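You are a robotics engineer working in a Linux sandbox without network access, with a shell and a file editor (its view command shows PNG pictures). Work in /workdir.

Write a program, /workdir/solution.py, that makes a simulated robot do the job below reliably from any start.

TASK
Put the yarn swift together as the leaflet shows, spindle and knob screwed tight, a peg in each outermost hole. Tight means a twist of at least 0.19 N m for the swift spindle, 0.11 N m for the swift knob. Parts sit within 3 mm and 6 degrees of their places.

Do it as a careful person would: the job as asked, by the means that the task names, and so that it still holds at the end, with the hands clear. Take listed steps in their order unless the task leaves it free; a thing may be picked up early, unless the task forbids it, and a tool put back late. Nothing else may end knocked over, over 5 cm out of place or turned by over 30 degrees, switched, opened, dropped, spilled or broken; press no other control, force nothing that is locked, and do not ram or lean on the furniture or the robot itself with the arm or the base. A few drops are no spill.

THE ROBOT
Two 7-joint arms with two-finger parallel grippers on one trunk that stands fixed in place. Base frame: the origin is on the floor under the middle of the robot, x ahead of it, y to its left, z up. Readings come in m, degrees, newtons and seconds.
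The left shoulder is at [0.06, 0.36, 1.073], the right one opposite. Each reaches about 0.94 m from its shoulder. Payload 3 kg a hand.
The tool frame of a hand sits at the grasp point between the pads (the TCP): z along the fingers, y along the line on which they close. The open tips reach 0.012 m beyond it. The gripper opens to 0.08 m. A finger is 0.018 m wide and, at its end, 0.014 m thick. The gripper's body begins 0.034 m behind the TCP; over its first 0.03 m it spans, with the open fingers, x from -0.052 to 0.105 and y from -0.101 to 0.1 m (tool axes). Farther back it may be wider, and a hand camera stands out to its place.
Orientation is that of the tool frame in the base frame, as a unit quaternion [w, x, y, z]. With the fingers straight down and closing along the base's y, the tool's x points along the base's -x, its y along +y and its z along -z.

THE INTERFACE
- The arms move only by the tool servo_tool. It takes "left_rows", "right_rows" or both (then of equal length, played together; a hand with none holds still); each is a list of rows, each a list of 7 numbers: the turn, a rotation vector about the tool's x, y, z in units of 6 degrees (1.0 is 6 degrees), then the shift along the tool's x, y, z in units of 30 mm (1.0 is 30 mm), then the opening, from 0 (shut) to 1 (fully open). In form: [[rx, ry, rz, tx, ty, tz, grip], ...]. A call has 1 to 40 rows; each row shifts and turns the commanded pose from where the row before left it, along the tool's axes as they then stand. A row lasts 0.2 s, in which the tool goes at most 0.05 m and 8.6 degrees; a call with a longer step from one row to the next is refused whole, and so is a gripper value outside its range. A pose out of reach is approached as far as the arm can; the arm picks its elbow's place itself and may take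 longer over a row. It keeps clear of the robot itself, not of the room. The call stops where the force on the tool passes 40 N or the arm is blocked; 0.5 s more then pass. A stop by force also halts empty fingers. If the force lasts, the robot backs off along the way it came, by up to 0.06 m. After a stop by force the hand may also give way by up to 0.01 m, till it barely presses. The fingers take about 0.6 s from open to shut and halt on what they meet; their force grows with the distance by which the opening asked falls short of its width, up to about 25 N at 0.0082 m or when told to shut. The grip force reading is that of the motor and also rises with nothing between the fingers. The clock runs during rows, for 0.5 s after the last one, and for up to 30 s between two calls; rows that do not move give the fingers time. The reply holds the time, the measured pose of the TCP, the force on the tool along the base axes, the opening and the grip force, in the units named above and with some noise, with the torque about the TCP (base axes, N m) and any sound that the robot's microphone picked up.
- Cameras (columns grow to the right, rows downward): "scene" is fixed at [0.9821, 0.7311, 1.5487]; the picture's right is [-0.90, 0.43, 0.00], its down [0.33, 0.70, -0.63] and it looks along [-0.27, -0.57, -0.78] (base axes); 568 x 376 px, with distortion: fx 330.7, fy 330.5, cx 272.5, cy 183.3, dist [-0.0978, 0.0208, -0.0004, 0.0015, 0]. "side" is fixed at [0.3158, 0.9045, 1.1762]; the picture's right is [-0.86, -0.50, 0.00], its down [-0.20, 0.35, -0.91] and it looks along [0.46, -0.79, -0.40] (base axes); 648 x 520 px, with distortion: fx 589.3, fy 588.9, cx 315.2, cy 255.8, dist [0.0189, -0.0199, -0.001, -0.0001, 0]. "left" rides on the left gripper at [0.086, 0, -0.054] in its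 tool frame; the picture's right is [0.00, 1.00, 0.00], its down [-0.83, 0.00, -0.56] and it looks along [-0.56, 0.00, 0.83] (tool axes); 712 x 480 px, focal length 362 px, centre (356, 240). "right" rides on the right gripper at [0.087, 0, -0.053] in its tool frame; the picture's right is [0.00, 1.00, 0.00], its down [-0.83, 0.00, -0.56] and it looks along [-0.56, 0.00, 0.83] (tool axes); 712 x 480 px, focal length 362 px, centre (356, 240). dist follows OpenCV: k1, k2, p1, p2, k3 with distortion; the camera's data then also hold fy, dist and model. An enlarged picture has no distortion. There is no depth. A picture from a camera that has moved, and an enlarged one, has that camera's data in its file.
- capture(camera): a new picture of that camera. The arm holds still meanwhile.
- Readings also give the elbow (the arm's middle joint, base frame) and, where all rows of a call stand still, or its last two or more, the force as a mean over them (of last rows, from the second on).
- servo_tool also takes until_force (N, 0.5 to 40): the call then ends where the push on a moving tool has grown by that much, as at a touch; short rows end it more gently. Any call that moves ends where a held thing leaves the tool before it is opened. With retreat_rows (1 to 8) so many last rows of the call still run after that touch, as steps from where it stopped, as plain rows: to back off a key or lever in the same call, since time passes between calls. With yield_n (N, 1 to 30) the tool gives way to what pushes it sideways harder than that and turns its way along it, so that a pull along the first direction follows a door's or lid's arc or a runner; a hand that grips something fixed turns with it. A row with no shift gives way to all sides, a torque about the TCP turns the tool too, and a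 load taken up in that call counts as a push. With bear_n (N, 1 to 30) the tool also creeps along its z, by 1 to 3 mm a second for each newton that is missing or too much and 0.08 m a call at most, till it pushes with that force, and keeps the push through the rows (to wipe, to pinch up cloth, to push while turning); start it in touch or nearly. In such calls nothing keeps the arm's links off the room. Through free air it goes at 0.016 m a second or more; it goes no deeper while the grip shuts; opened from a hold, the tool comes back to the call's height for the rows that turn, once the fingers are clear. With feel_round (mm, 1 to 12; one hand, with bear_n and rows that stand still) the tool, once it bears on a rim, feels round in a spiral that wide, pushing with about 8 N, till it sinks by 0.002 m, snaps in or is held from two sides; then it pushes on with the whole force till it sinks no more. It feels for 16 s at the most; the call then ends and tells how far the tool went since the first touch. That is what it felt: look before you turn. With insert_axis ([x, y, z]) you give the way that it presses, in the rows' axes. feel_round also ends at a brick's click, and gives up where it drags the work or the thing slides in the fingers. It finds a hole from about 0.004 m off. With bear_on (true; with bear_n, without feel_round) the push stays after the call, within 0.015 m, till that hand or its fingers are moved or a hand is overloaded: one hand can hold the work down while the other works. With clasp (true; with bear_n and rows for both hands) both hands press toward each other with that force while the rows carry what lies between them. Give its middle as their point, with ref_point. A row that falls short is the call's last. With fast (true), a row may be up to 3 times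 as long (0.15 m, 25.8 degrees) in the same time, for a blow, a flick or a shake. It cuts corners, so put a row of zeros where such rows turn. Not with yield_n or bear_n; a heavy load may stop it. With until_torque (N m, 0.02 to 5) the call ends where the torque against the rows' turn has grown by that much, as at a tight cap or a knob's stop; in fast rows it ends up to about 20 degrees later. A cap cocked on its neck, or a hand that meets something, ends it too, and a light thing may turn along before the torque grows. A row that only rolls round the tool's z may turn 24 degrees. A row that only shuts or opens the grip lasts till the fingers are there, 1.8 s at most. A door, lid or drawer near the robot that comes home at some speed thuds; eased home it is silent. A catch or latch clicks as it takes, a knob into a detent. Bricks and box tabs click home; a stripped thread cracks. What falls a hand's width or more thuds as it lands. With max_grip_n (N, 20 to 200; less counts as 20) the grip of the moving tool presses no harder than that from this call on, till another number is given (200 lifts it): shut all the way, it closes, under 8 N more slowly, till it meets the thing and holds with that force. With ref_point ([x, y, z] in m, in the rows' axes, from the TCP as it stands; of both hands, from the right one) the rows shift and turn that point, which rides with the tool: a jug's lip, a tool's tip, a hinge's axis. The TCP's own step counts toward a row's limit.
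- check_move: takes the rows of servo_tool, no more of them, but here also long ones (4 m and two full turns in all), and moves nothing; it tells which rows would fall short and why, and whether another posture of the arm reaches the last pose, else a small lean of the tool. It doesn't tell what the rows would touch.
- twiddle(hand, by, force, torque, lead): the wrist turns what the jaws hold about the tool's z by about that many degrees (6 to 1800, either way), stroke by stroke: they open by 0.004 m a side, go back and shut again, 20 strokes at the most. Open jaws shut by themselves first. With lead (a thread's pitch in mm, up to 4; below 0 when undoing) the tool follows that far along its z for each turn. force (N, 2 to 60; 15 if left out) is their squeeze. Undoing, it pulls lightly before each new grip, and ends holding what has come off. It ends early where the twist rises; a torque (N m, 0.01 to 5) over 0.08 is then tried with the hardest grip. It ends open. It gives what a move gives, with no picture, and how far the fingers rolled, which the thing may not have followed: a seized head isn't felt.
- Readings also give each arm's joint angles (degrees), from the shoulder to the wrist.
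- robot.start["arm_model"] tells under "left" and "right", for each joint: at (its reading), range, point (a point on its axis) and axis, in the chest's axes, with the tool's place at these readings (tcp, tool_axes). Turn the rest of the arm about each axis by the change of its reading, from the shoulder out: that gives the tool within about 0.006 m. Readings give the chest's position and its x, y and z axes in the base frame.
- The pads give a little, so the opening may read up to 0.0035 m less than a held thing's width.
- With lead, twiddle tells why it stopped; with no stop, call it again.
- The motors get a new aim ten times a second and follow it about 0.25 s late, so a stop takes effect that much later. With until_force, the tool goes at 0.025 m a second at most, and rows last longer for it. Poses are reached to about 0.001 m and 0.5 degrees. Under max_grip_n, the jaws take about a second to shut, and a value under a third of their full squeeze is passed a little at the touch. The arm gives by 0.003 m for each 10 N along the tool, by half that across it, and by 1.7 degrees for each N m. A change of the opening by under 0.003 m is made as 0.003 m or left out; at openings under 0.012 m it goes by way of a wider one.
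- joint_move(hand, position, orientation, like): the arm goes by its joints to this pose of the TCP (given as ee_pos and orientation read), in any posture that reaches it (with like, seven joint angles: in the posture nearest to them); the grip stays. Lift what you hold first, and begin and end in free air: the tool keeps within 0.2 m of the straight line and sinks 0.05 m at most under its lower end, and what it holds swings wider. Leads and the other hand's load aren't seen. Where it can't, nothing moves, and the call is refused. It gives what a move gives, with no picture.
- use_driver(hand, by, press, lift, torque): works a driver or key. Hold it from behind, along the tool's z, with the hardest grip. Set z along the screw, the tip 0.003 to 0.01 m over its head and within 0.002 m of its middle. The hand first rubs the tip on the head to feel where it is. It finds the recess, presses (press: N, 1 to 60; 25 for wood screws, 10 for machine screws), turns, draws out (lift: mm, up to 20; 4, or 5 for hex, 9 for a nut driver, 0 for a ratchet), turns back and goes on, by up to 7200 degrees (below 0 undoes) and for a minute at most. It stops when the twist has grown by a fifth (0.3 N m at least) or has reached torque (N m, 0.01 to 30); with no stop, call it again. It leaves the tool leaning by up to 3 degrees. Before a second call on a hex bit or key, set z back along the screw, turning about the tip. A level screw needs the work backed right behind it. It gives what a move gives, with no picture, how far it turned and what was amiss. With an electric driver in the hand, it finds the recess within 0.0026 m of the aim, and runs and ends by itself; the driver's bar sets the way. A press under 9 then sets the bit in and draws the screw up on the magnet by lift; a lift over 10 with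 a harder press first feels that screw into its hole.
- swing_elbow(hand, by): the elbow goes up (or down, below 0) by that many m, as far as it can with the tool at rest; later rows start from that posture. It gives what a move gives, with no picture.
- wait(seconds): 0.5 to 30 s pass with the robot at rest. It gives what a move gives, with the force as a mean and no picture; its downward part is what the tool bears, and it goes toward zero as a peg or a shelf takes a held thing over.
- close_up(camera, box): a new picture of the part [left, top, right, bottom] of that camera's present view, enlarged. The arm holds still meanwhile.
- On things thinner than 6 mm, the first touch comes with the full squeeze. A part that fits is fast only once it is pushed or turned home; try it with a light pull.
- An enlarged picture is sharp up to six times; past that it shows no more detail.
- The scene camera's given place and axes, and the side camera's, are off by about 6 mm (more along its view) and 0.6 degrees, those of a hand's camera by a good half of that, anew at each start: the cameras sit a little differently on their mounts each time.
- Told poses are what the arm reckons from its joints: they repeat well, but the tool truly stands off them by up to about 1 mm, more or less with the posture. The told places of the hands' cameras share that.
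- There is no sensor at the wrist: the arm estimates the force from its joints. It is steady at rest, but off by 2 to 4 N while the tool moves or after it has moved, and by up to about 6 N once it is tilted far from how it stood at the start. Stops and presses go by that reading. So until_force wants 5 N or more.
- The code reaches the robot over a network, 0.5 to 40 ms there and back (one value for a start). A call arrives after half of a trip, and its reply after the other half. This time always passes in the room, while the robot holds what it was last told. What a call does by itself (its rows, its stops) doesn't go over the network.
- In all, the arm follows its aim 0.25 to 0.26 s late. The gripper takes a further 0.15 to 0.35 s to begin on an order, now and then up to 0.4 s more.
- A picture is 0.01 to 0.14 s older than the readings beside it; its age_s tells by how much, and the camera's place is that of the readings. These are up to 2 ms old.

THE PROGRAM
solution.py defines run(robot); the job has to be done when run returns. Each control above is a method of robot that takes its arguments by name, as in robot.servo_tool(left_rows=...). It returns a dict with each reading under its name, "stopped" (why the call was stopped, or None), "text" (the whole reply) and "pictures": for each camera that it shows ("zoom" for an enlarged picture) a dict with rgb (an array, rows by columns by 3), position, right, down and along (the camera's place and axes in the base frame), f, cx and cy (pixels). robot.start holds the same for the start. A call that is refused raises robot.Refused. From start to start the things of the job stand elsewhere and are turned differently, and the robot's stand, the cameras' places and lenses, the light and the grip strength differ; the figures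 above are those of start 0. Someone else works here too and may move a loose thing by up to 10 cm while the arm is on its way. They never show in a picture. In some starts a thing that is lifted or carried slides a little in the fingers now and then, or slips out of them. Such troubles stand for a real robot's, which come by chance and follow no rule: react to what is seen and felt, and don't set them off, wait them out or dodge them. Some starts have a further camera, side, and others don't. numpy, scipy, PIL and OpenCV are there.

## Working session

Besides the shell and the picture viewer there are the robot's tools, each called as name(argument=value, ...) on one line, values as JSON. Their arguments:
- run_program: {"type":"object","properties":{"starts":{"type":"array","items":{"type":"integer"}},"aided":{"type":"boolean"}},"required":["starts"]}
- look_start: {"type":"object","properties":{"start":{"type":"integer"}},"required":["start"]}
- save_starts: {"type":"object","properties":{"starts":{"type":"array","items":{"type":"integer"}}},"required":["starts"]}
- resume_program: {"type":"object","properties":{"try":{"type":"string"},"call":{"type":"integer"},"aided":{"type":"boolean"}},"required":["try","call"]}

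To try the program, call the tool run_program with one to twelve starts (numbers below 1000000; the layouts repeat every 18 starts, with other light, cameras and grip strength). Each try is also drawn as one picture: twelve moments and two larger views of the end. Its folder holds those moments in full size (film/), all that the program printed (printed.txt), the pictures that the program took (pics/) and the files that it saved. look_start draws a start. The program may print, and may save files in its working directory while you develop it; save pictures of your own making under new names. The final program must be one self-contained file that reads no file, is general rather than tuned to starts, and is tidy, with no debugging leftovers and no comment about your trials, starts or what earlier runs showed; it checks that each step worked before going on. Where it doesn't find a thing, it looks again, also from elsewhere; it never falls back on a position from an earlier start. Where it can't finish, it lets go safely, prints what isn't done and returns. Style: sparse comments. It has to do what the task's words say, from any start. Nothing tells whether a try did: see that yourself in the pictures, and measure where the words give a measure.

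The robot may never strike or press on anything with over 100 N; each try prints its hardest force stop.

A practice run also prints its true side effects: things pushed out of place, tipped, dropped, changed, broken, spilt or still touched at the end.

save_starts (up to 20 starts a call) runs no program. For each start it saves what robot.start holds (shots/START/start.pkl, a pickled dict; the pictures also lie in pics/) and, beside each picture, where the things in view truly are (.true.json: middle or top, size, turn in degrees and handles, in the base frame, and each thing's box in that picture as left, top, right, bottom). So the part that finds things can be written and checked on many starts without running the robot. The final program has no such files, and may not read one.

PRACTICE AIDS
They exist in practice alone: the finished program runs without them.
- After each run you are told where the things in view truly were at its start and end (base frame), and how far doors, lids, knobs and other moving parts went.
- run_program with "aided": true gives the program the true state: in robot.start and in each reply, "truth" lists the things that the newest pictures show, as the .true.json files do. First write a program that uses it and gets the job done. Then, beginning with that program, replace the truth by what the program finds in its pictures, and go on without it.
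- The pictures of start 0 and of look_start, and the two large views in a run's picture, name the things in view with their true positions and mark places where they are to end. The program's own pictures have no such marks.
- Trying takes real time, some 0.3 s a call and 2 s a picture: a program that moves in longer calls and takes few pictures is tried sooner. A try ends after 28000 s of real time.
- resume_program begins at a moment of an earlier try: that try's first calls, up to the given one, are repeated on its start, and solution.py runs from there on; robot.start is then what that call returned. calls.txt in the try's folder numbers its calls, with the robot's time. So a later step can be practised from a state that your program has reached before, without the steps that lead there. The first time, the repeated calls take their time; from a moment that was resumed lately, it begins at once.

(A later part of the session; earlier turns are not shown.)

```bash
cd /workdir; wc -l dev/src/*; cat dev/build.sh; cat dev/lim.py; cat dev/src/f_job.py
```

```text
  266 dev/src/a_geom.py
  240 dev/src/b_see.py
  172 dev/src/b_see2.py
  156 dev/src/c_arm.py
  108 dev/src/d_plan.py
  187 dev/src/e_scene.py
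  480 dev/src/f_job.py
 1609 total
cd /workdir; cat dev/src/[a-y]_*.py > solution.py
if [ "$1" != clean ]; then cat dev/wrap.py "$@" >> solution.py; fi
python3 -m py_compile solution.py
_nt=[0]; _sv=Job.survey
def _survey(s):
    _nt[0]+=1
    if _nt[0]>5: raise RuntimeError('stop: too many troubles')
    return _sv(s)
Job.survey=_survey


# ---------------------------------------------------------------- the job

STROKE = 255  # degrees that the wrist turns in one go: an odd number of half facets
RECEIVE = turn(X, -60) @ turn(Z, -90) @ DOWN


class Job:
    def __init__(self, robot):
        self.left, self.right = self.arms = Arm(robot, 'left'), Arm(robot, 'right')
        self.scene, self.surveys, self.calibrated = Scene(self.arms), 0, set()
        self.tried, self.doubts = None, Counter()  # the last arm and grip, and how often each has failed

    # ---- moving about

    def travel(self, arm, goal, opening=None, alone=True):
        """Goes to the pose over all that is in the way, as low as is safe."""
        for other in self.arms:
            if alone and other is not arm and other.off(other.rest) > 0.03:
                self.travel(other, other.rest, alone=False)
        boxes = fingers(max(arm.opening, opening or 0)) + PALM
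        for droop in (-7, 7) if arm.load else ():
            boxes += placed(arm.load.shape.bulk, turn(Y, droop) @ arm.held)
        for z in np.arange(min(arm.T[2, 3], goal[2, 3]), TOP + 0.36, 0.012):
            a, b = (shift(z=max(0, z - T[2, 3])) @ T for T in (arm.T, goal))
            way = np.array(arm.path(a, b, 0.025 if arm.load else 0.04))
            if self.scene.board.T is None:
                if z > TOP + 0.25:
                    break
            elif min(gaps(way, boxes, self.scene.obstacles(arm.load)).min(), lowest(way, boxes).min() - TOP) > 0.016:
                break
        if opening is not None:
            arm.grip = min(1.0, opening / 0.08)
        stopped = arm.follow(arm.path(arm.T, a, 0.025) + list(way) + arm.path(b, goal, 0.025))
        if not stopped and arm.off(goal) > 3 * MM:
            stopped = arm.go(goal)
        if stopped or arm.off(goal) > 6 * MM:
            raise Trouble(f'the {arm.side} hand did not get where it was to go')

    def descend(self, arm, goal):
        """Brings the open hand down round a part."""
        arm.go(shift(z=0.03) @ goal, 0.02)
        for height in (0.008, 0):
            if arm.go(shift(z=height) @ goal, 0.004, until_force=8) and arm.off(goal) > 2 * MM:
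                raise Trouble('the fingers met something on their way down')

    def survey(self):
        """Looks at the whole board with both hands; each time from somewhat other places."""
        views, (dx, dy) = [], [(0, 0), (-0.04, 0.04), (0.02, -0.04), (-0.08, 0)][self.surveys % 4]
        self.surveys += 1
        for arm, stops in zip(self.arms, ([(0.59, 0.33, 1.06, 0), (0.73, 0.46, 1.02, -90)],
                                          [(0.59, -0.03, 1.06, 0), (0.73, -0.19, 1.02, 90)])):
            for stop in stops:
                self.travel(arm, shift(dx, dy) @ flat(*stop) @ DOWN, 0.08)
                arm.jaws(0.08)
                views += arm.look()
                if calibrate(views[-1]) > 0.7:
                    self.calibrated.add(arm)
        if len(self.calibrated) < 2:
            raise Trouble('a hand camera does not show the fingers clearly')
        self.scene.take_in(views)
        return views

    # ---- planning

    def meeting(self):
        """The left hand's pose when it takes the spindle over."""
        return shift(*self.scene.board.p + (-0.12, -0.07, 0.145)) @ RECEIVE

    def stroke_start(self, arm, T):
        """The upright pose at T's place, with the pads on T's facets, from which the wrist can turn a whole stroke."""
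        roll = arm.mid_roll(shift(*T[:3, 3]) @ DOWN) + STROKE / 2
        return shift(*T[:3, 3]) @ turn(Z, roll + wrap(heading(T) - roll, 30)) @ DOWN

    def seat_table(self, arm, part, seats):
        """Like table, for the part's seats. Threaded parts need an upright hand, or else the other hand."""
        grips, obstacles = GRIPS[part.kind], self.scene.obstacles(part)
        if part.kind not in THREAD:
            cost, poses = table(arm, 'peg hole' if part.kind == 'peg' else part.kind, seats, grips, obstacles)
            return cost + [grip.blindness() if part.kind in BARS else 0 for grip in grips], poses
        cost, poses = np.full((1, len(grips)), np.inf), np.zeros((1, len(grips), 4, 4))
        for i, grip in enumerate(grips):
            if grip.tilt == 0:
                poses[0, i] = self.stroke_start(arm, seats[0] @ grip.T)
                cost[0, i] = arm.strain(poses[0, i])[0] + grip.cost
            elif part.kind == 'spindle' and arm is self.right and grip.width == COLLAR_GRIP.width:
                spindle = self.meeting() @ inv(SHAFT.T)
                T = min((spindle @ turn(Z, a) @ grip.T for a in (0, 180)), key=lambda T: T[2, 2])
                taker = placed(fingers(SHAFT.open) + PALM, self.meeting())
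                room = gaps(T[None], fingers(grip.open) + PALM, taker + obstacles)[0]
                poses[0, i], cost[0, i] = T, arm.strain(T)[0] + 4 * (1 - room / 0.03) ** 2 if room > 3 * MM else np.inf
        return cost, poses

    def route(self, part, seats, aside=False):
        """The first move on the best way to a seat. Where needed (or with aside) the way leads over free places."""
        scene, grips = self.scene, GRIPS[part.kind]
        rows = [[table(arm, part.kind, [part.T], grips, scene.obstacles(part)) for arm in self.arms],
                [self.seat_table(arm, part, seats) for arm in self.arms]]
        for arm, (cost, _) in zip(self.arms, rows[0]):
            cost += [1.5 * self.doubts[arm, grip] for grip in grips]
        direct = min((here[0] + there[0]).min() for here, there in zip(*rows))
        places = scene.free_places(part) if aside or direct > 16 else []
        if places:
            later = scene.ghosts('foot', 'lower arm', 'upper arm') if part.kind == 'knob' else scene.ghosts('foot')
            obstacles = scene.obstacles(part) + bulk([p for p in later if p.kind != part.kind])
            rows.append([table(arm, part.kind, places, grips, obstacles) for arm in self.arms])
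        cost, poses = (np.concatenate([np.concatenate([t[i] for t in row], 1) for row in rows]) for i in (0, 1))
        left = np.r_[np.inf, np.zeros(len(seats)), np.full(len(places), np.inf)]
        for _ in range(2):
            left[1:] = np.minimum(left, 6 + (cost + (cost + left[:, None]).min(0)).min(1))[1:]
        if aside:
            left[1:1 + len(seats)] = np.inf
        total = cost[0] + cost + left[:, None]
        goal, i = np.unravel_index(total.argmin(), total.shape)
        return Move(total[goal, i], self.arms[i // len(grips)], grips[i % len(grips)], poses[0, i], poses[goal, i],
                    goal <= len(seats))

    def hindrance(self, part):
        """A loose part that lies where this one is to go, or that couldn't be taken once it is there."""
        scene = self.scene
        ghosts = {'foot': scene.ghosts('foot'), 'lower arm': scene.ghosts('lower arm', 'upper arm')}.get(part.kind)
        for other in scene.loose if ghosts else ():
            if other is not part and other.T is not None and norm(other.p - scene.base.p) < 0.3:
                if gaps(other.T[None], other.shape.bulk, bulk(ghosts))[0] < 8 * MM:
                    return other
                obstacles = scene.obstacles(other, part) + bulk(ghosts)
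                if other.kind not in BARS and min(table(arm, other.kind, [other.T], GRIPS[other.kind], obstacles)[0].min()
                                                  for arm in self.arms) > 8:
                    return other
        return None

    # ---- taking and placing

    def fetch(self, part, seats, aside=False):
        """Picks the part up and returns the move that it is held for."""
        scene, looks = self.scene, 0
        while True:
            move = self.route(part, seats, aside)
            if np.isinf(move.cost):
                raise Trouble(f'there is no way to take the {part.kind}')
            arm, hover = move.arm, shift(z=LIFT) @ move.pick
            if looks and arm.off(hover) < 0.012:
                break
            self.travel(arm, hover, move.grip.open)
            looks += 1
            if relocate(part, arm.look(), scene.parts()) < 0.55 or looks > 4:
                raise Trouble(f'the {part.kind} is not where it was')
            part.lay = part.T
        self.tried = arm, move.grip
        self.descend(arm, move.pick)
        arm.clamp(move.grip.width)
        x, _, z = (inv(arm.T) @ move.pick)[:3, 3]
        arm.load, arm.held, arm.grasp, arm.taken = part, shift(x, 0, z) @ inv(move.grip.T), move.grip, arm.T
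        arm.rise(LIFT)
        return move

    def check_load(self, arm, views):
        if self.scene.refit_load(arm, views) < 0.5:
            raise Trouble(f'the {arm.load.kind} is not to be seen between the fingers')

    def lay_down(self, arm, place):
        """Lays the held part down in this pose."""
        part = arm.load
        self.travel(arm, shift(z=0.04) @ place @ inv(arm.held))
        if part.kind not in BARS:
            self.scene.refit_load(arm, arm.look())
            place = pose((swing(part.T[:3, 2], place[:3, 2]) @ part.T)[:3, :3], place[:3, 3])
        goal = place @ inv(arm.held)
        goal[2, 3] += max(-0.5 * MM, TOP - lowest(goal[None], fingers(arm.grasp.open) + PALM)[0])
        arm.go(shift(z=0.014) @ goal, 0.01)
        arm.go(goal, 0.002, until_force=8)
        arm.release(arm.grasp.open)
        part.T = part.lay = place
        arm.rise(LIFT)

    def put_back(self, arm):
        """Lays the held part down where it came from or on a free place; failing that, with the hand as it took it."""
        scene, part = self.scene, arm.load
        places = np.vstack([alike(part.kind, T) for T in [part.lay] + scene.sockets(part.kind) + scene.free_places(part)])
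        cost = costs(arm, places @ inv(arm.held), arm.grasp.open, scene.obstacles(part))
        cost += 15 * norm(places[:, :3, 3] - part.lay[:3, 3], axis=1)
        R = arm.taken @ arm.held
        self.lay_down(arm, places[cost.argmin()] if np.isfinite(cost.min())
                      else pose(R[:3, :3], [*part.lay[:2, 3], rest_height(part.kind, R)]))

    def hand_over(self, move):
        giver, taker, part = self.right, self.left, self.right.load
        self.travel(giver, move.place)
        self.check_load(giver, giver.look(carry(part.T, part.shape.corners)))
        spindle = self.meeting() @ inv(SHAFT.T)
        goal = pose((swing(part.T[:3, 2], spindle[:3, 2]) @ part.T)[:3, :3], spindle[:3, 3]) @ inv(giver.held)
        if gaps(goal[None], fingers(giver.grasp.open) + PALM, placed(fingers(0.03) + PALM, self.meeting()))[0] < MM:
            raise Trouble('the spindle has turned between the fingers')
        giver.settle(goal)
        self.travel(taker, shift(y=0.08) @ self.meeting() @ shift(z=-0.07), 0.03, alone=False)
        goal = shift(*carry(part.T, SHAFT.T[:3, 3])) @ swing(spindle[:3, 2], part.T[:3, 2]) @ RECEIVE
        taker.go(goal @ shift(z=-0.05))
        for back in (0.01, 0):
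            if taker.go(goal @ shift(z=-back), 0.005, until_force=8):
                taker.go(goal @ shift(z=-0.08))
                raise Trouble('the hands met in passing the spindle')
        try:
            taker.clamp(SHAFT.width)
        except Trouble:
            taker.jaws(0.03)
            taker.go(goal @ shift(z=-0.08))
            raise
        giver.release(0.05)
        taker.load, taker.held, taker.grasp, taker.taken = part, inv(SHAFT.T), SHAFT, DOWN
        giver.go(giver.T @ shift(z=-0.07))
        self.travel(giver, giver.rest, alone=False)

    def align(self, arm, seat_shows=True):
        """Looks at the held part and its seat together."""
        scene, part = self.scene, arm.load
        end = part.shape.corners[part.shape.corners[:, 2] < (-0.03 if part.kind == 'peg' else 0.012)]
        if part.kind in BARS:
            end = SIGNS * (0.025, 0.025, 0.011)
        detail = np.vstack([carry(part.T, end), carry(shift(z=min(ENTRY[part.kind], 0.02)) @ scene.seat_of(part), end)])
        views = arm.look() if part.kind == 'foot' else arm.look(detail)
        self.check_load(arm, views)
        if seat_shows:
            scene.track(views)

    def over_seat(self, arm, height):
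        return self.scene.seat_of(arm.load) @ shift(z=height) @ inv(arm.held)

    def sink(self, arm, height, stir):
        """Lowers the held part to this height over its seat; with stir, in circles of that radius."""
        goal = self.over_seat(arm, height)
        for _ in range(2):
            way = arm.path(arm.T, goal, 0.3 * MM if stir else 1.5 * MM)
            radii = stir * np.minimum(1, np.minimum(np.arange(len(way)), np.arange(len(way))[::-1]) / 5)
            way = [shift(r * np.cos(0.9 * i), r * np.sin(0.9 * i)) @ T for i, (r, T) in enumerate(zip(radii, way))]
            if not arm.follow(way, until_force=7 if stir else 5) or arm.T[2, 3] < goal[2, 3] + 3 * MM:
                break

    def mate(self, arm, place):
        """Brings the held part down on its seat, or on the start of its thread."""
        scene, part = self.scene, arm.load
        entry, end = ENTRY[part.kind], THREAD.get(part.kind, 0)
        beside = 0.05 * np.sign(place[:3, 1] @ (arm.pivots[0] - place[:3, 3])) * (part.kind in BARS)  # a bar hides its seat
        for stir in (0, 1.2 * MM, 1.8 * MM, 1.2 * MM):
            self.travel(arm, shift(z=entry + 0.025) @ place @ shift(y=beside))
            self.align(arm)
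            goal = self.over_seat(arm, end)[None]
            room = gaps(goal, fingers(arm.grasp.open - 6 * MM) + PALM, scene.obstacles(part))[0]
            if room < 0 or lowest(goal, fingers(arm.grasp.width) + PALM)[0] < TOP - MM:
                raise Trouble(f'the {part.kind} has turned between the fingers')
            arm.go(self.over_seat(arm, entry + 0.016), 0.015)
            arm.go(self.over_seat(arm, entry + 0.008), 0.004)
            if arm.off(self.over_seat(arm, entry + 0.008)) > 4 * MM:
                raise Trouble(f'the {part.kind} cannot be brought over its place')
            self.align(arm, not beside)
            arm.go(self.over_seat(arm, entry + 0.004), 0.003)
            arm.settle(self.over_seat(arm, entry + 0.002))
            self.sink(arm, end - (0.0015 if end else 0.0005), stir)
            self.align(arm)
            if scene.seated(part, end + (MM if end else 2 * MM), 4 * (part.kind in BARS)):
                return
            arm.rise(entry + 0.02 - scene.misfit(part)[1])
            scene.arrange()
            place = self.over_seat(arm, 0)
        raise Trouble(f'the {part.kind} does not go into its place')

    def gauge(self, arm, part, degrees=3):
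        """Looks where a part that was let go sits on the swift. Returns its misfit."""
        scene, before = self.scene, self.scene.seat_of(part)
        views = arm.look(carry(part.T, SIGNS * 0.025 if part.kind in BARS else part.shape.corners))
        scene.track(views, 5, degrees)
        part.T = scene.seat_of(part) @ inv(before) @ part.T
        facets = 15 * (part.kind in THREAD)
        search(Body([part], (9,) * 6, part.T), views[:1], scene.parts(), (0, 0, 2.5, 0, 0, 0))
        search(Body([part], (9,) * 6, part.T), views, scene.parts(), (0, 0, 0, 0, 0, facets))
        if share(refine(Body([part], (0.8, 0.8, 2, 2, 2, 1 + facets)), views, scene.parts())[1]) < 0.5:
            raise Trouble(f'the {part.kind} has not stayed on the swift')
        part.lay = part.T
        return scene.misfit(part)

    # ---- screwing

    def twist_on(self, arm, part, axis, degrees, step, press, **options):
        """Turns the hand clockwise about the upright through axis, pressed down by press. Returns how far it turned."""
        arm.follow([shift(z=-press * k) @ arm.T for k in (0.5, 1, 1)])
        start, angles = arm.T, np.linspace(0, degrees, int(np.ceil(degrees / step)) + 1)[1:]
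        arm.follow([shift(z=-a / 360 * MM) @ about(axis, turn(Z, -a)) @ start for a in angles], **options)
        return (heading(start @ inv(arm.T)) + 30) % 360 - 30

    def facet(self, part):
        return heading(inv(self.scene.base.T) @ part.T)

    def screw(self, arm, part, grip):
        """Screws the part down in strokes that stop at a rise of the twist, till a short one that doesn't stop fails to turn it."""
        scene, firm = self.scene, False
        for _ in range(22):
            before = self.facet(part)
            if not arm.load:
                arm.settle(self.stroke_start(arm, scene.seat_of(part) @ shift(z=scene.misfit(part)[1]) @ grip.T))
                arm.clamp(grip.width)
            axis = arm.T[:3, 3] + arm.T[:3, 0] * (((part.p if arm.load else scene.base.p) - arm.T[:3, 3]) @ arm.T[:3, 0])
            if firm:
                turned_ = self.twist_on(arm, part, axis, 15, 3, 2.5 * MM)
            else:
                turned_ = self.twist_on(arm, part, axis, STROKE, 7.5, 2 * MM, until_torque=0.15)
            arm.release(grip.open)
            part.T = shift(z=-turned_ / 720 * MM) @ about(part.p, turn(Z, -turned_)) @ part.T
            goal = self.stroke_start(arm, part.T @ grip.T)
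            arm.go(shift(*goal[:3, 3]) @ turn(Z, arm.angles(arm.T)[0]) @ DOWN)
            arm.roll(arm.angles(goal)[0] - arm.angles(arm.T)[0])
            height, moved = self.gauge(arm, part, 10)[1], before - self.facet(part)
            if firm and abs(wrap(moved, 30)) < 5:
                if height > 2 * MM:
                    break
                arm.rise(LIFT)
                return
            firm = not firm and (turned_ < STROKE - 10 or abs(wrap(moved - turned_, 30)) > 5)
        raise Trouble(f'the {part.kind} does not go down its thread')

    def tighten(self, part):
        """The smooth shaft slips too soon: holds the base down by the collar and turns that till the fingers slip."""
        scene, press = self.scene, 5 * MM
        for _ in range(10):
            seat = scene.seat_of(part)
            starts = np.array([seat @ turn(Z, a) @ COLLAR_GRIP.T for a in range(0, 360, 30)])
            cost = [sum(costs(arm, about(part.p, turn(Z, -a)) @ starts, COLLAR_GRIP.open, scene.obstacles(part))
                        for a in (0, 22, 45)) for arm in self.arms]
            side, i = np.unravel_index(np.argmin(cost), np.shape(cost))
            if np.isinf(cost[side][i]):
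                raise Trouble('the collar is out of reach')
            arm = self.arms[side]
            self.travel(arm, shift(z=LIFT) @ starts[i], COLLAR_GRIP.open)
            self.gauge(arm, part)
            facet, base = self.facet(part), heading(scene.base.T)
            start = flat(*scene.seat_of(part)[:3, 3], wrap(heading(part.T) - heading(seat), 30)) @ shift(*-seat[:3, 3]) @ starts[i]
            self.descend(arm, start)
            arm.clamp(COLLAR_GRIP.width)
            turned_ = self.twist_on(arm, part, part.p, 45, 3, press)
            arm.release(COLLAR_GRIP.open)
            arm.rise(LIFT)
            height = self.gauge(arm, part, 10)[1]
            if abs(wrap(heading(scene.base.T) - base)) > 8:
                press = min(press + 2 * MM, 9 * MM)
            elif height < MM and turned_ > 35 and abs(wrap(self.facet(part) - facet, 30)) < 6:
                return
        raise Trouble('the spindle does not get tight')

    # ---- the rotor

    def turn_rotor(self, degrees):
        """Pushes the rotor round with an arm of it between the open fingers."""
        scene, grips = self.scene, [Grip(32, s * x, 6, tilt) for s in (-1, 1) for x in (60, 80, 100) for tilt in (0, -15, 15)]
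        scene.arrange()
        starts = np.array([T @ grip.T for bar_ in scene.rotor[:2] for T in alike(bar_.kind, bar_.T) for grip in grips])
        riders = bulk(scene.rotor[2:] + scene.stand[-1:])
        crowded = np.where(gaps(starts, fingers(0.044) + PALM, riders) > 4 * MM, 0, np.inf)
        arc = [about(scene.base.p, turn(Z, a)) for a in np.linspace(0, degrees, int(abs(degrees) / 3) + 2)]
        cost = [crowded + sum(costs(arm, T @ starts, 0.044, scene.obstacles(*scene.rotor)) for T in arc[::5] + arc[-1:])
                for arm in self.arms]
        side, i = np.unravel_index(np.argmin(cost), np.shape(cost))
        if np.isinf(cost[side][i]):
            raise Trouble('the rotor is out of reach')
        arm, held, aim = self.arms[side], inv(scene.rotor[0].T) @ starts[i], scene.spin() + degrees
        self.travel(arm, shift(z=LIFT) @ starts[i], 0.044)
        scene.track(arm.look())
        start, degrees = scene.rotor[0].T @ held, wrap(aim - scene.spin())
        self.descend(arm, start)
        arm.jaws(0.035)
        arm.follow([about(scene.base.p, turn(Z, a)) @ start for a in np.linspace(0, degrees, int(abs(degrees) / 3) + 2)])
        done = about(scene.base.p, turn(Z, wrap(arm.angles(arm.T)[0] - arm.angles(start)[0])))
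        for part in scene.rotor:
            part.T = done @ part.T
        arm.jaws(0.044)
        arm.rise(LIFT)
        scene.track(arm.look())
        scene.arrange()

    def handy_holes(self):
        """The free outer holes that the hand at the rack reaches well, after turning the rotor if there is none."""
        for _ in range(3):
            seats = self.scene.seats('peg')
            cost = table(self.right, 'peg hole', seats, GRIPS['peg'][:5], self.scene.obstacles())[0].min(1)
            if cost.min() < 7:
                return [seat for seat, c in zip(seats, cost) if c < 7]
            self.turn_rotor(90)
        return self.scene.seats('peg')

    # ---- the steps

    def step(self):
        """Does the next thing that is to be done, and checks it."""
        scene = self.scene
        scene.arrange()
        kind = scene.loose[0].kind
        known = [p for p in scene.loose if p.kind == kind and p.T is not None]
        if not known:
            raise Trouble(f'the {kind} was not found')
        part = min(known, key=lambda p: (not scene.seated(p), lean(p.T) > 20, p.p[0]))
        if scene.seated(part, THREAD.get(kind, 0)):
            arm, grip = self.left, GRIPS[kind][0]
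            if kind in THREAD:
                self.travel(arm, shift(z=LIFT) @ self.stroke_start(arm, part.T @ grip.T), grip.open)
                self.gauge(arm, part)
                self.descend(arm, self.stroke_start(arm, part.T @ grip.T))
        else:
            seats, other = self.handy_holes() if kind == 'peg' else scene.seats(kind), self.hindrance(part)
            move = self.fetch(other, scene.seats(other.kind), True) if other else self.fetch(part, seats)
            arm, grip, place = move.arm, move.grip, move.place
            if not move.seat:
                self.lay_down(arm, place @ inv(grip.T))
                return
            if kind == 'spindle' and grip is not SHAFT:
                self.hand_over(move)
                arm, grip, place = self.left, SHAFT, self.stroke_start(self.left, seats[0] @ SHAFT.T)
            self.mate(arm, place)
            if kind not in THREAD:
                arm.release(grip.open)
                part.T = scene.seat_of(part)
                arm.rise(LIFT)
                self.gauge(arm, part)
                if not scene.seated(part):
                    raise Trouble(f'the {kind} is not down in its place')
        if kind in THREAD:
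            self.screw(arm, part, grip)
        if kind == 'spindle':
            self.tighten(part)
        scene.add(part)
        self.tried = None

    def finish(self):
        """Turns the rotor in line with the feet, as the leaflet shows it, and looks whether all pegs still stand."""
        scene = self.scene
        for _ in range(4):
            if abs(wrap(scene.spin(), 180)) > 2:
                self.turn_rotor(-wrap(scene.spin(), 180))
        views = self.survey()
        for peg in scene.rotor[2:]:
            if recognise(Part('peg', peg.T), views, scene.parts(peg), 3) < 0.4:
                scene.rotor.remove(peg)
                scene.loose.append(peg)
        if scene.loose or abs(wrap(scene.spin(), 180)) > 4:
            raise Trouble('the swift is not as the leaflet shows it')

    def let_go(self):
        """Frees both hands without dropping anything."""
        for arm in self.arms:
            if arm.load:
                self.put_back(arm)
            elif arm.T[2, 3] < TOP + 0.2:
                arm.jaws(min(0.08, arm.opening + 0.012))
                arm.rise(LIFT)

    def park(self):
        for arm in self.arms:
            self.travel(arm, arm.rest, alone=False)


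def run(robot):
    job, failures, lost, done = Job(robot), Counter(), True, False
    while not done and failures[len(job.scene.loose)] < 8:
        try:
            if lost:
                job.let_go()
                job.survey()
                lost = False
            if job.scene.loose:
                job.step()
            else:
                job.finish()
                done = True
        except (Trouble, robot.Refused) as trouble:
            print(f'Trying again: {trouble}.')
            failures[len(job.scene.loose)] += 1
            job.doubts[job.tried] += 1
            lost = True
    for action in (job.let_go, job.park):
        with suppress(Trouble, robot.Refused):
            action()
    if not done:
        print('Not done:', ', '.join(part.kind for part in job.scene.loose) or 'turning the rotor in line with the feet')
```

```bash
cd /workdir; cat dev/src/e_scene.py; cat dev/src/d_plan.py
```

```text
# ---------------------------------------------------------------- what stands where

STEPS = ('foot', 'spindle', 'ring', 'lower arm', 'upper arm', 'knob', 'peg', 'peg', 'peg', 'peg')
HEIGHT = {'foot': 0, 'spindle': 0.0329, 'ring': 0.035, 'lower arm': 0.054, 'upper arm': 0.054, 'knob': 0.075}
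ENTRY = {'foot': 0.022, 'spindle': 0.016, 'ring': 0.0465, 'lower arm': 0.0265, 'upper arm': 0.018, 'knob': 0.008,
         'peg': 0.013}  # height over its seat at which a part first meets the swift
THREAD = {'spindle': 0.0045, 'knob': 0.007}
ROTOR = ('lower arm', 'upper arm', 'peg')


class Scene:
    def __init__(self, arms):
        self.arms, self.board, self.rack, self.base = arms, Part('board'), Part('rack'), Part('base')
        self.stand, self.rotor, self.loose = [self.base], [], [Part(kind) for kind in STEPS]

    def parts(self, *but):
        return [p for p in (self.rack, *self.stand, *self.rotor, *self.loose) if p.T is not None and p not in but]

    def obstacles(self, *but):
        """The parts, and round the board the room that the leaflet and other things on the table may take."""
        slope = self.board.T @ shift(0.215, 0, -0.01) @ turn(Y, 32)
        sides = [span(-400, 400, s * 390, s * 600, -9, h) for s, h in ((1, 38), (-1, -8))]
        return bulk(self.parts(*but)) + placed(sides, self.board.T) + placed([span(0, 99, -450, 450, 0, 340)], slope)

    def arrange(self):
        """Sets the swift level, and its rotor on the spindle."""
        for group, z in ((self.stand, 0.011), (self.rotor, 0.065)):
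            if group:
                fix = flat(*self.base.p[:2], TOP + z, heading(group[0].T)) @ inv(group[0].T)
                for part in group:
                    part.T = fix @ part.T

    def spin(self):
        return heading(inv(self.base.T) @ self.rotor[0].T) if self.rotor else 0.0

    def seats(self, kind):
        if kind == 'peg':
            holes = [bar_.T @ shift(x, 0, 0.041) for bar_ in self.rotor[:2] for x in (-0.16, 0.16)]
            return [T for T in holes if all(norm(T[:3, 3] - peg.p) > 0.03 for peg in self.rotor[2:])]
        return [self.base.T @ flat(0, 0, HEIGHT[kind], {'foot': 90, 'upper arm': 90 + self.spin()}.get(kind, 0))]

    def seat_of(self, part):
        """The free seat nearest to the part, turned as the part is, as far as the seat allows."""
        seat = min(self.seats(part.kind), key=lambda T: norm(T[:3, 3] - part.p))
        if part.kind in BARS:
            return max(alike(part.kind, seat), key=lambda T: T[:3, 0] @ part.T[:3, 0])
        return pose((swing(part.T[:3, 2], seat[:3, 2]) @ part.T)[:3, :3], seat[:3, 3])

    def misfit(self, part):
        """How far the part is beside and over its seat, and turned from it (degrees)."""
        off = inv(self.seat_of(part)) @ part.T
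        return norm(off[:2, 3]), off[2, 3], np.degrees(Rotation.from_matrix(off[:3, :3]).magnitude())

    def seated(self, part, height=0.0, slack=0):
        """Whether the part is on its seat, or at most that high over it and turned by slack degrees more."""
        beside, over, turned_ = self.misfit(part)
        return beside < 2.2 * MM and -3 * MM < over < height + 2 * MM and turned_ < slack + (3 if part.kind in BARS else 6)

    def add(self, part):
        self.arrange()
        part.T = self.seat_of(part)
        self.loose.remove(part)
        (self.rotor if part.kind in ROTOR else self.stand).append(part)

    def ghosts(self, *kinds):
        return [Part(kind, self.seats(kind)[0]) for kind in kinds if any(p.kind == kind for p in self.loose)]

    def sockets(self, kind):
        """Poses in the rack's free holes."""
        if kind not in ('peg', 'spindle'):
            return []
        holes = [self.rack.T @ shift(x, 0, {'peg': 0.045, 'spindle': 0.0384}[kind]) for x in np.arange(-0.12, 0.13, 0.06)]
        return [T for T in holes if all(norm(T[:2, 3] - p.p[:2]) > 0.02 or p.p[2] > T[2, 3] + 0.02 for p in self.parts(self.rack))]

    def free_places(self, part):
        """Poses in which the part could be laid down on the board, clear of all else and of the swift to be."""
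        kind = part.kind
        turns = {'ring': [np.eye(4)], 'knob': [np.eye(4)] + [turn(Z, a) @ turn(Y, 90) for a in range(0, 360, 90)] * int(lean(part.T) > 120)}
        tilt = {'spindle': 102, 'peg': 87}.get(kind, 0)
        turns = turns.get(kind) or [turn(Z, a) @ turn(Y, tilt) for a in range(0, 360 if tilt else 180, 45)]
        spots = [carry(self.board.T, np.array([x, y, 0])) for x in np.arange(-0.15, 0.11, 0.05) for y in np.arange(-0.25, 0.31, 0.05)]
        poses = np.array([shift(*spot[:2], rest_height(kind, R)) @ R for spot in spots for R in turns])
        poses = poses[[overhang(self.board, carry(T, part.shape.corners)).max() == 0 for T in poses]]
        room = gaps(poses, part.shape.bulk, self.obstacles(part) + bulk(self.ghosts('foot') * (kind != 'foot')), 0.06)
        best = np.argsort(norm(poses[:, :2, 3] - self.board.p[:2] + (0.12, 0.08), axis=1) - 5 * room)
        return list(poses[[i for i in best if room[i] > 0.015][:12 * len(turns) + 12]])

    def refit(self, views, reach=5, degrees=3):
        """Fits the swift to the views. Returns how well it fits where its parts are to be seen."""
        self.arrange()
        others, wide = self.parts(), (reach, reach, 0, 0, 0, degrees)
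        hits = [best_fit(self.stand + self.rotor, views, others, (3, 3, 1.5, 0.25, 0.25, 2), wide)]
        if self.rotor:
            spun, tipped = (1.5, 1.5, 0, 0, 0, 10), (0, 0, 0, 4, 4, 3)
            hits = [best_fit(self.rotor, views, others, (1.5, 1.5, 1.5, 0.7, 0.7, 3), spun, tipped),
                    best_fit(self.stand, views, others, (1, 1, 1, 0.2, 0.2, 2), spun)]
        elif len(self.stand) > 1:  # the foot has play in its notch
            groups = self.stand[1:2], self.stand[:1] + self.stand[2:]
            hits = [fit(Body(group, (0.3, 0.3, 0.05, 0.02, 0.02, 0.2)), views, others, (4, 3))[1] for group in groups]
        return share(np.concatenate(hits), 40)

    def track(self, views, reach=5, degrees=3):
        """Follows the swift from where it was, further afield if it doesn't fit there."""
        group, best = self.stand + self.rotor, (0.0, None)
        before = [part.T for part in group]
        for turned_, wider in ((0, 0), (0, 10), (-15, 4), (-30, 4)):
            if best[0] < 0.62:
                put(group, about(before[0][:3, 3], turn(Z, turned_)) @ np.array(before))
                score = self.refit(views, reach + wider, max(degrees, 8 * bool(wider))) - 0.05 * bool(wider)
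                best = max(best, (score, [part.T for part in group]), key=lambda b: b[0])
        put(group, best[1] if best[0] > 0.5 else before)
        if best[0] <= 0.5:
            raise Trouble('the swift is not where it was')

    def find_swift(self, views):
        """Finds the swift as far as it is built: where it was, or else wherever there is a walnut bar."""
        group, before, best = self.stand + self.rotor, self.base.T, (0.0, None)
        shape = np.array([inv(before) @ part.T for part in group])
        spots = patches('base', views, self.loose, self.board, (0.26, 0.04), np.arange(0, 180, 2), 2)
        starts = [before] + [flat(*p, before[2, 3], heading(before) + wrap(a - heading(before), 90)) for p, a in spots]
        for spin, start in itertools.product((0, 20, -20, 40, -40, 60, -60, 80, -80) if self.rotor else (0,), starts):
            if best[0] < 0.75:
                put(group, [start @ turn(Z, spin * (part in self.rotor)) @ T for part, T in zip(group, shape)])
                self.refit(views, 20, 10)
                best = max(best, (self.refit(views), [part.T for part in group]), key=lambda b: b[0])
        put(group, best[1] if best[0] > 0.55 else before @ shape)
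        if best[0] <= 0.55:
            raise Trouble('the swift was not found')

    def refit_load(self, arm, views):
        """Finds how the part lies between the fingers. Returns how well it fits."""
        part, others, tool = arm.load, self.parts(), views[0].tool
        frame = tool @ turn(Y, np.degrees(np.arctan2(arm.held[0, 2], arm.held[2, 2])))
        best, facets = (0.0, tool @ arm.held), 15 * (part.kind in THREAD)
        for slide, pivot_, good in ((0, 0, 1), (5, 0, 0.85), (14, 0, 0.7), *((6, a, 0.62) for a in (14, -14, 28, -28))):
            if best[0] < good:
                part.T = tool @ turn(Y, pivot_) @ arm.held
                search(Body([part], (9,) * 6, frame), views[:1], others, (slide, 0, slide, 0, min(2 * slide, 12), 0))
                search(Body([part], (9,) * 6, part.T), views, others, (0, 0, 0, 0, 0, facets))
                score = agreement(part, *refine(Body([part], (1.5, 0.3, 1.5, 0.7, 2, 0.7 + facets), frame), views, others))
                best = max(best, (score - slide / 200 - abs(pivot_) / 500, part.T), key=lambda b: b[0])
        arm.held = inv(tool) @ best[1]
        part.T = arm.T @ arm.held
        return best[0]

    def find(self, part, views):
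        """Finds a loose part anew, unless it is still where it was."""
        if part.T is None or recognise(part, views, self.parts(), 8) < 0.78:
            part.T, seats = None, []
            if part.kind == self.loose[0].kind and part is not self.base:
                seats = [seat @ shift(z=THREAD.get(part.kind, 0) / 2) for seat in self.seats(part.kind)]
            if part.kind in BARS:
                score, T = find_bar(part.kind, views, self.parts(), self.board, seats)
            else:
                score, T = find_small(part.kind, views, self.parts(), self.board, self.sockets(part.kind) + seats)
            part.T = T if score > 0.6 else None
        part.lay = part.T

    def take_in(self, views):
        """Brings all places up to date from pictures of the whole board."""
        if self.board.T is None:
            self.board.T = find_board(views)
            self.rack.T = self.board.T @ shift(y=-0.33)
            body = Body([self.board, self.rack], (20, 20, 0.1, 0.01, 0.01, 2))
            search(body, views, [], (20, 20, 0, 0, 0, 1))
            if share(fit(body, views, [], (8, 6, 4, 3))[1]) < 0.35:
                self.board.T = self.rack.T = None
                raise Trouble('the board was not found')
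        grid = np.array([(x, y, 0) for x in np.arange(-0.18, 0.19, 0.02) for y in np.arange(-0.3, 0.36, 0.02)])
        wood = carry(self.board.T, grid)
        for arm in self.arms:
            own = [view for view in views if view.arm is arm]
            colours = [view.sample(view.rgb, view.project(wood[view.open_to(wood, [])])[0][None])[0] for view in own]
            arm.white = np.median(np.vstack(colours), 0) if own else arm.white
        for view in views:
            anchor(view, [self.board, self.rack], self.parts())
        if len(self.stand) == 1:
            self.find(self.base, views)
        else:
            self.find_swift(views)
        if self.base.T is None:
            raise Trouble('the base was not found')
        self.arrange()
        for part in sorted(self.loose, key=lambda p: (p.kind not in BARS, p.kind != 'peg')):
            self.find(part, views)


# ---------------------------------------------------------------- choosing grips

LIFT = 0.055  # how high the hand hovers


def gaps(poses, boxes, obstacles, far=0.03):
    """For each pose, the least room between boxes that ride on it and the obstacles (up to far)."""
    (A, a), (B, b) = ([np.array(column) for column in zip(*group)] for group in (boxes, obstacles))
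    room, back = np.full(len(poses), far), inv(B)
    for first in range(0, len(poses), 200):
        A_ = poses[first:first + 200, None] @ A
        t = np.tensordot(A_[..., 3], back[:, :3], (2, 2))
        n, i, j = np.nonzero(norm(np.maximum(np.abs(t) - b, 0), axis=-1) < far + norm(a, axis=1)[:, None])
        R = (back[j, :3, :3] @ A_[n, i, :3, :3]).transpose(0, 2, 1)
        crossed = unit(np.cross(np.eye(3)[:, None, None], R)).transpose(1, 0, 2, 3).reshape(-1, 9, 3)
        axes = np.concatenate([np.broadcast_to(np.eye(3), R.shape), R, crossed], 1)
        apart = np.abs(axes @ t[n, i, j, :, None]) - np.abs(axes) @ b[j, :, None]
        apart -= np.abs(axes @ R.transpose(0, 2, 1)) @ a[i, :, None]
        np.minimum.at(room, first + n, apart.max((1, 2)))
    return room


def lowest(poses, boxes):
    corners = np.vstack([carry(T, SIGNS * half) for T, half in boxes])
    return (poses[:, 2, :3] @ corners.T).min(1) + poses[:, 2, 3]


def costs(arm, poses, opening, obstacles):
    """What it costs to bring the hand down to each of the poses; infinite where that can't be done."""
    hand, cost = fingers(opening) + PALM, np.full(len(poses), np.inf)
    at = np.flatnonzero((poses[:, 2, 2] < -0.55) & (lowest(poses, hand) > TOP + 0.8 * MM))
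    strain = arm.strain(poses[at])
    at, strain = at[np.isfinite(strain)], strain[np.isfinite(strain)]
    T = poses[at]
    room = np.min([gaps(shift(z=z) @ T, hand, obstacles, 0.015) for z in (0, LIFT / 2, LIFT)], 0)
    twisted = np.sqrt(np.abs(3 - (T[:, :3, :3] * arm.T[:3, :3]).sum((1, 2))))
    away = np.minimum(1, norm(T[:, :2, 3] - arm.T[:2, 3], axis=1) / 0.04 + 2 * twisted) + 0.1 * twisted
    awkward = 4 * (1 + T[:, 2, 2]) + 8 * np.abs(T[:, 2, 1]) + 4 * (1 - room / 0.015) ** 2
    cost[at] = np.where(room > 2.5 * MM, strain + awkward + away, np.inf)
    return cost


class Grip:
    """The tool's pose in a part's axes: at x and z (mm), tilted about the closing line and drawn back."""

    def __init__(self, width, x, z, tilt, back=0, gape=12, roll=0):
        self.width, self.open, self.tilt = width * MM, (width + gape) * MM, tilt
        self.T = shift(x * MM, 0, z * MM) @ turn(Y, tilt) @ DOWN @ shift(z=-back * MM) @ turn(Z, roll)
        self.cost = (x / 55) ** 2 + back / 4 + (tilt / 40) ** 2 * (abs(tilt) < 80) + (12 - gape) / 2

    def blindness(self):
        """What it costs that the camera sees the middle of a bar at a low angle, or not at all."""
        (x, _, z), eye = inv(self.T)[:3, 3] - CAMERA, carry(self.T, CAMERA)
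        elevation = np.degrees(np.arctan2(eye[2] - 0.01, abs(eye[0])))
        shown = 8 < np.degrees(np.arctan2(-x, z + 0.015)) < 60 and elevation > 20
        return (max(0, 50 - elevation) / 12) ** 2 if shown else np.inf


def bar_grips(kind, width):
    grips = [Grip(width, s * x, 5.5, tilt, back) for s in (-1, 1) for x in (36, 50, 70, 90, 110)
             for tilt in (-34, -25, -12, 0, 12, 25, 34) for back in (0, 2)]
    room = gaps(np.array([grip.T for grip in grips]), PALM, SHAPES[kind].bulk)
    return [grip for grip, r in zip(grips, room) if r > 3 * MM]


TILTS = (0, -12, 12, -25, 25, -45, 45)
SHAFT, COLLAR_GRIP = Grip(8, 0, 13, 0), Grip(26, 0, -5.3, 38, 2)
GRIPS = {
    **{kind: bar_grips(kind, width) for kind, width in zip(BARS, (40, 40, 32, 32))},
    'ring': [Grip(36, 0, z, tilt, 1) for tilt in TILTS for z in (6, 2)],
    'knob': [Grip(29.7, 0, 3.5, tilt, back) for tilt in TILTS + (-90, 90, -135, 135) for back in (1, 4)],
    'peg': [Grip(14, 0, 20, tilt) for tilt in TILTS[:5]] + [Grip(14, 0, z, s * tilt, 7) for s in (-1, 1)
                                                            for z, tilt in ((14, 48), (5, 90))],
    'spindle': [SHAFT] + [Grip(26, 0, -14.9, s * tilt, 2, gape) for s in (-1, 1) for tilt in (80, 102, 112, 125)
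                          for gape in (12, 7)]
    + [Grip(8, 0, z, s * 102, back, 7) for s in (-1, 1) for z, back in ((4, 4.5), (12, 6), (20, 8))]
    + [Grip(13.3, 0, -14.9, 90, 17, 8, roll) for roll in (-90, 90)],
}


def alike(kind, T):
    """The poses that are the same to the part as this one."""
    if kind in BARS:
        return np.array([T, T @ turn(Z, 180)])
    if kind == 'peg hole':  # with the camera looking across the arm, an error in depth only turns the rotor
        return np.array([T @ turn(Z, s * a) for s in (-1, 1) for a in (70, 90, 110)])
    axis, frames = T[:3, 2], []
    for up in (axis, -axis)[:1 + (kind == 'ring')]:
        tilt = np.degrees(np.arccos(np.clip(up[2], -1, 1)))
        upright = flat(*T[:3, 3], np.degrees(np.arctan2(up[1], up[0]))) @ turn(Y, tilt) if tilt > 7 else shift(*T[:3, 3])
        frames += [upright @ turn(Z, a) for a in range(0, 360, 15)]
    return np.array(frames)


def table(arm, kind, places, grips, obstacles):
    """For each place of the part and each grip, the cost of the best tool pose, and that pose."""
    poses = np.array([alike(kind, T) for T in places])[:, None] @ np.array([grip.T for grip in grips])[:, None]
    cost = np.zeros(poses.shape[:3])
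    for opening in {grip.open for grip in grips}:
        at = [grip.open == opening for grip in grips]
        cost[:, at] = costs(arm, poses[:, at].reshape(-1, 4, 4), opening, obstacles).reshape(cost[:, at].shape)
    best = np.take_along_axis(poses, cost.argmin(2)[..., None, None, None], 2)[:, :, 0]
    return cost.min(2) + [grip.cost / 2 for grip in grips], best


Move = namedtuple('Move', 'cost arm grip pick place seat')
```

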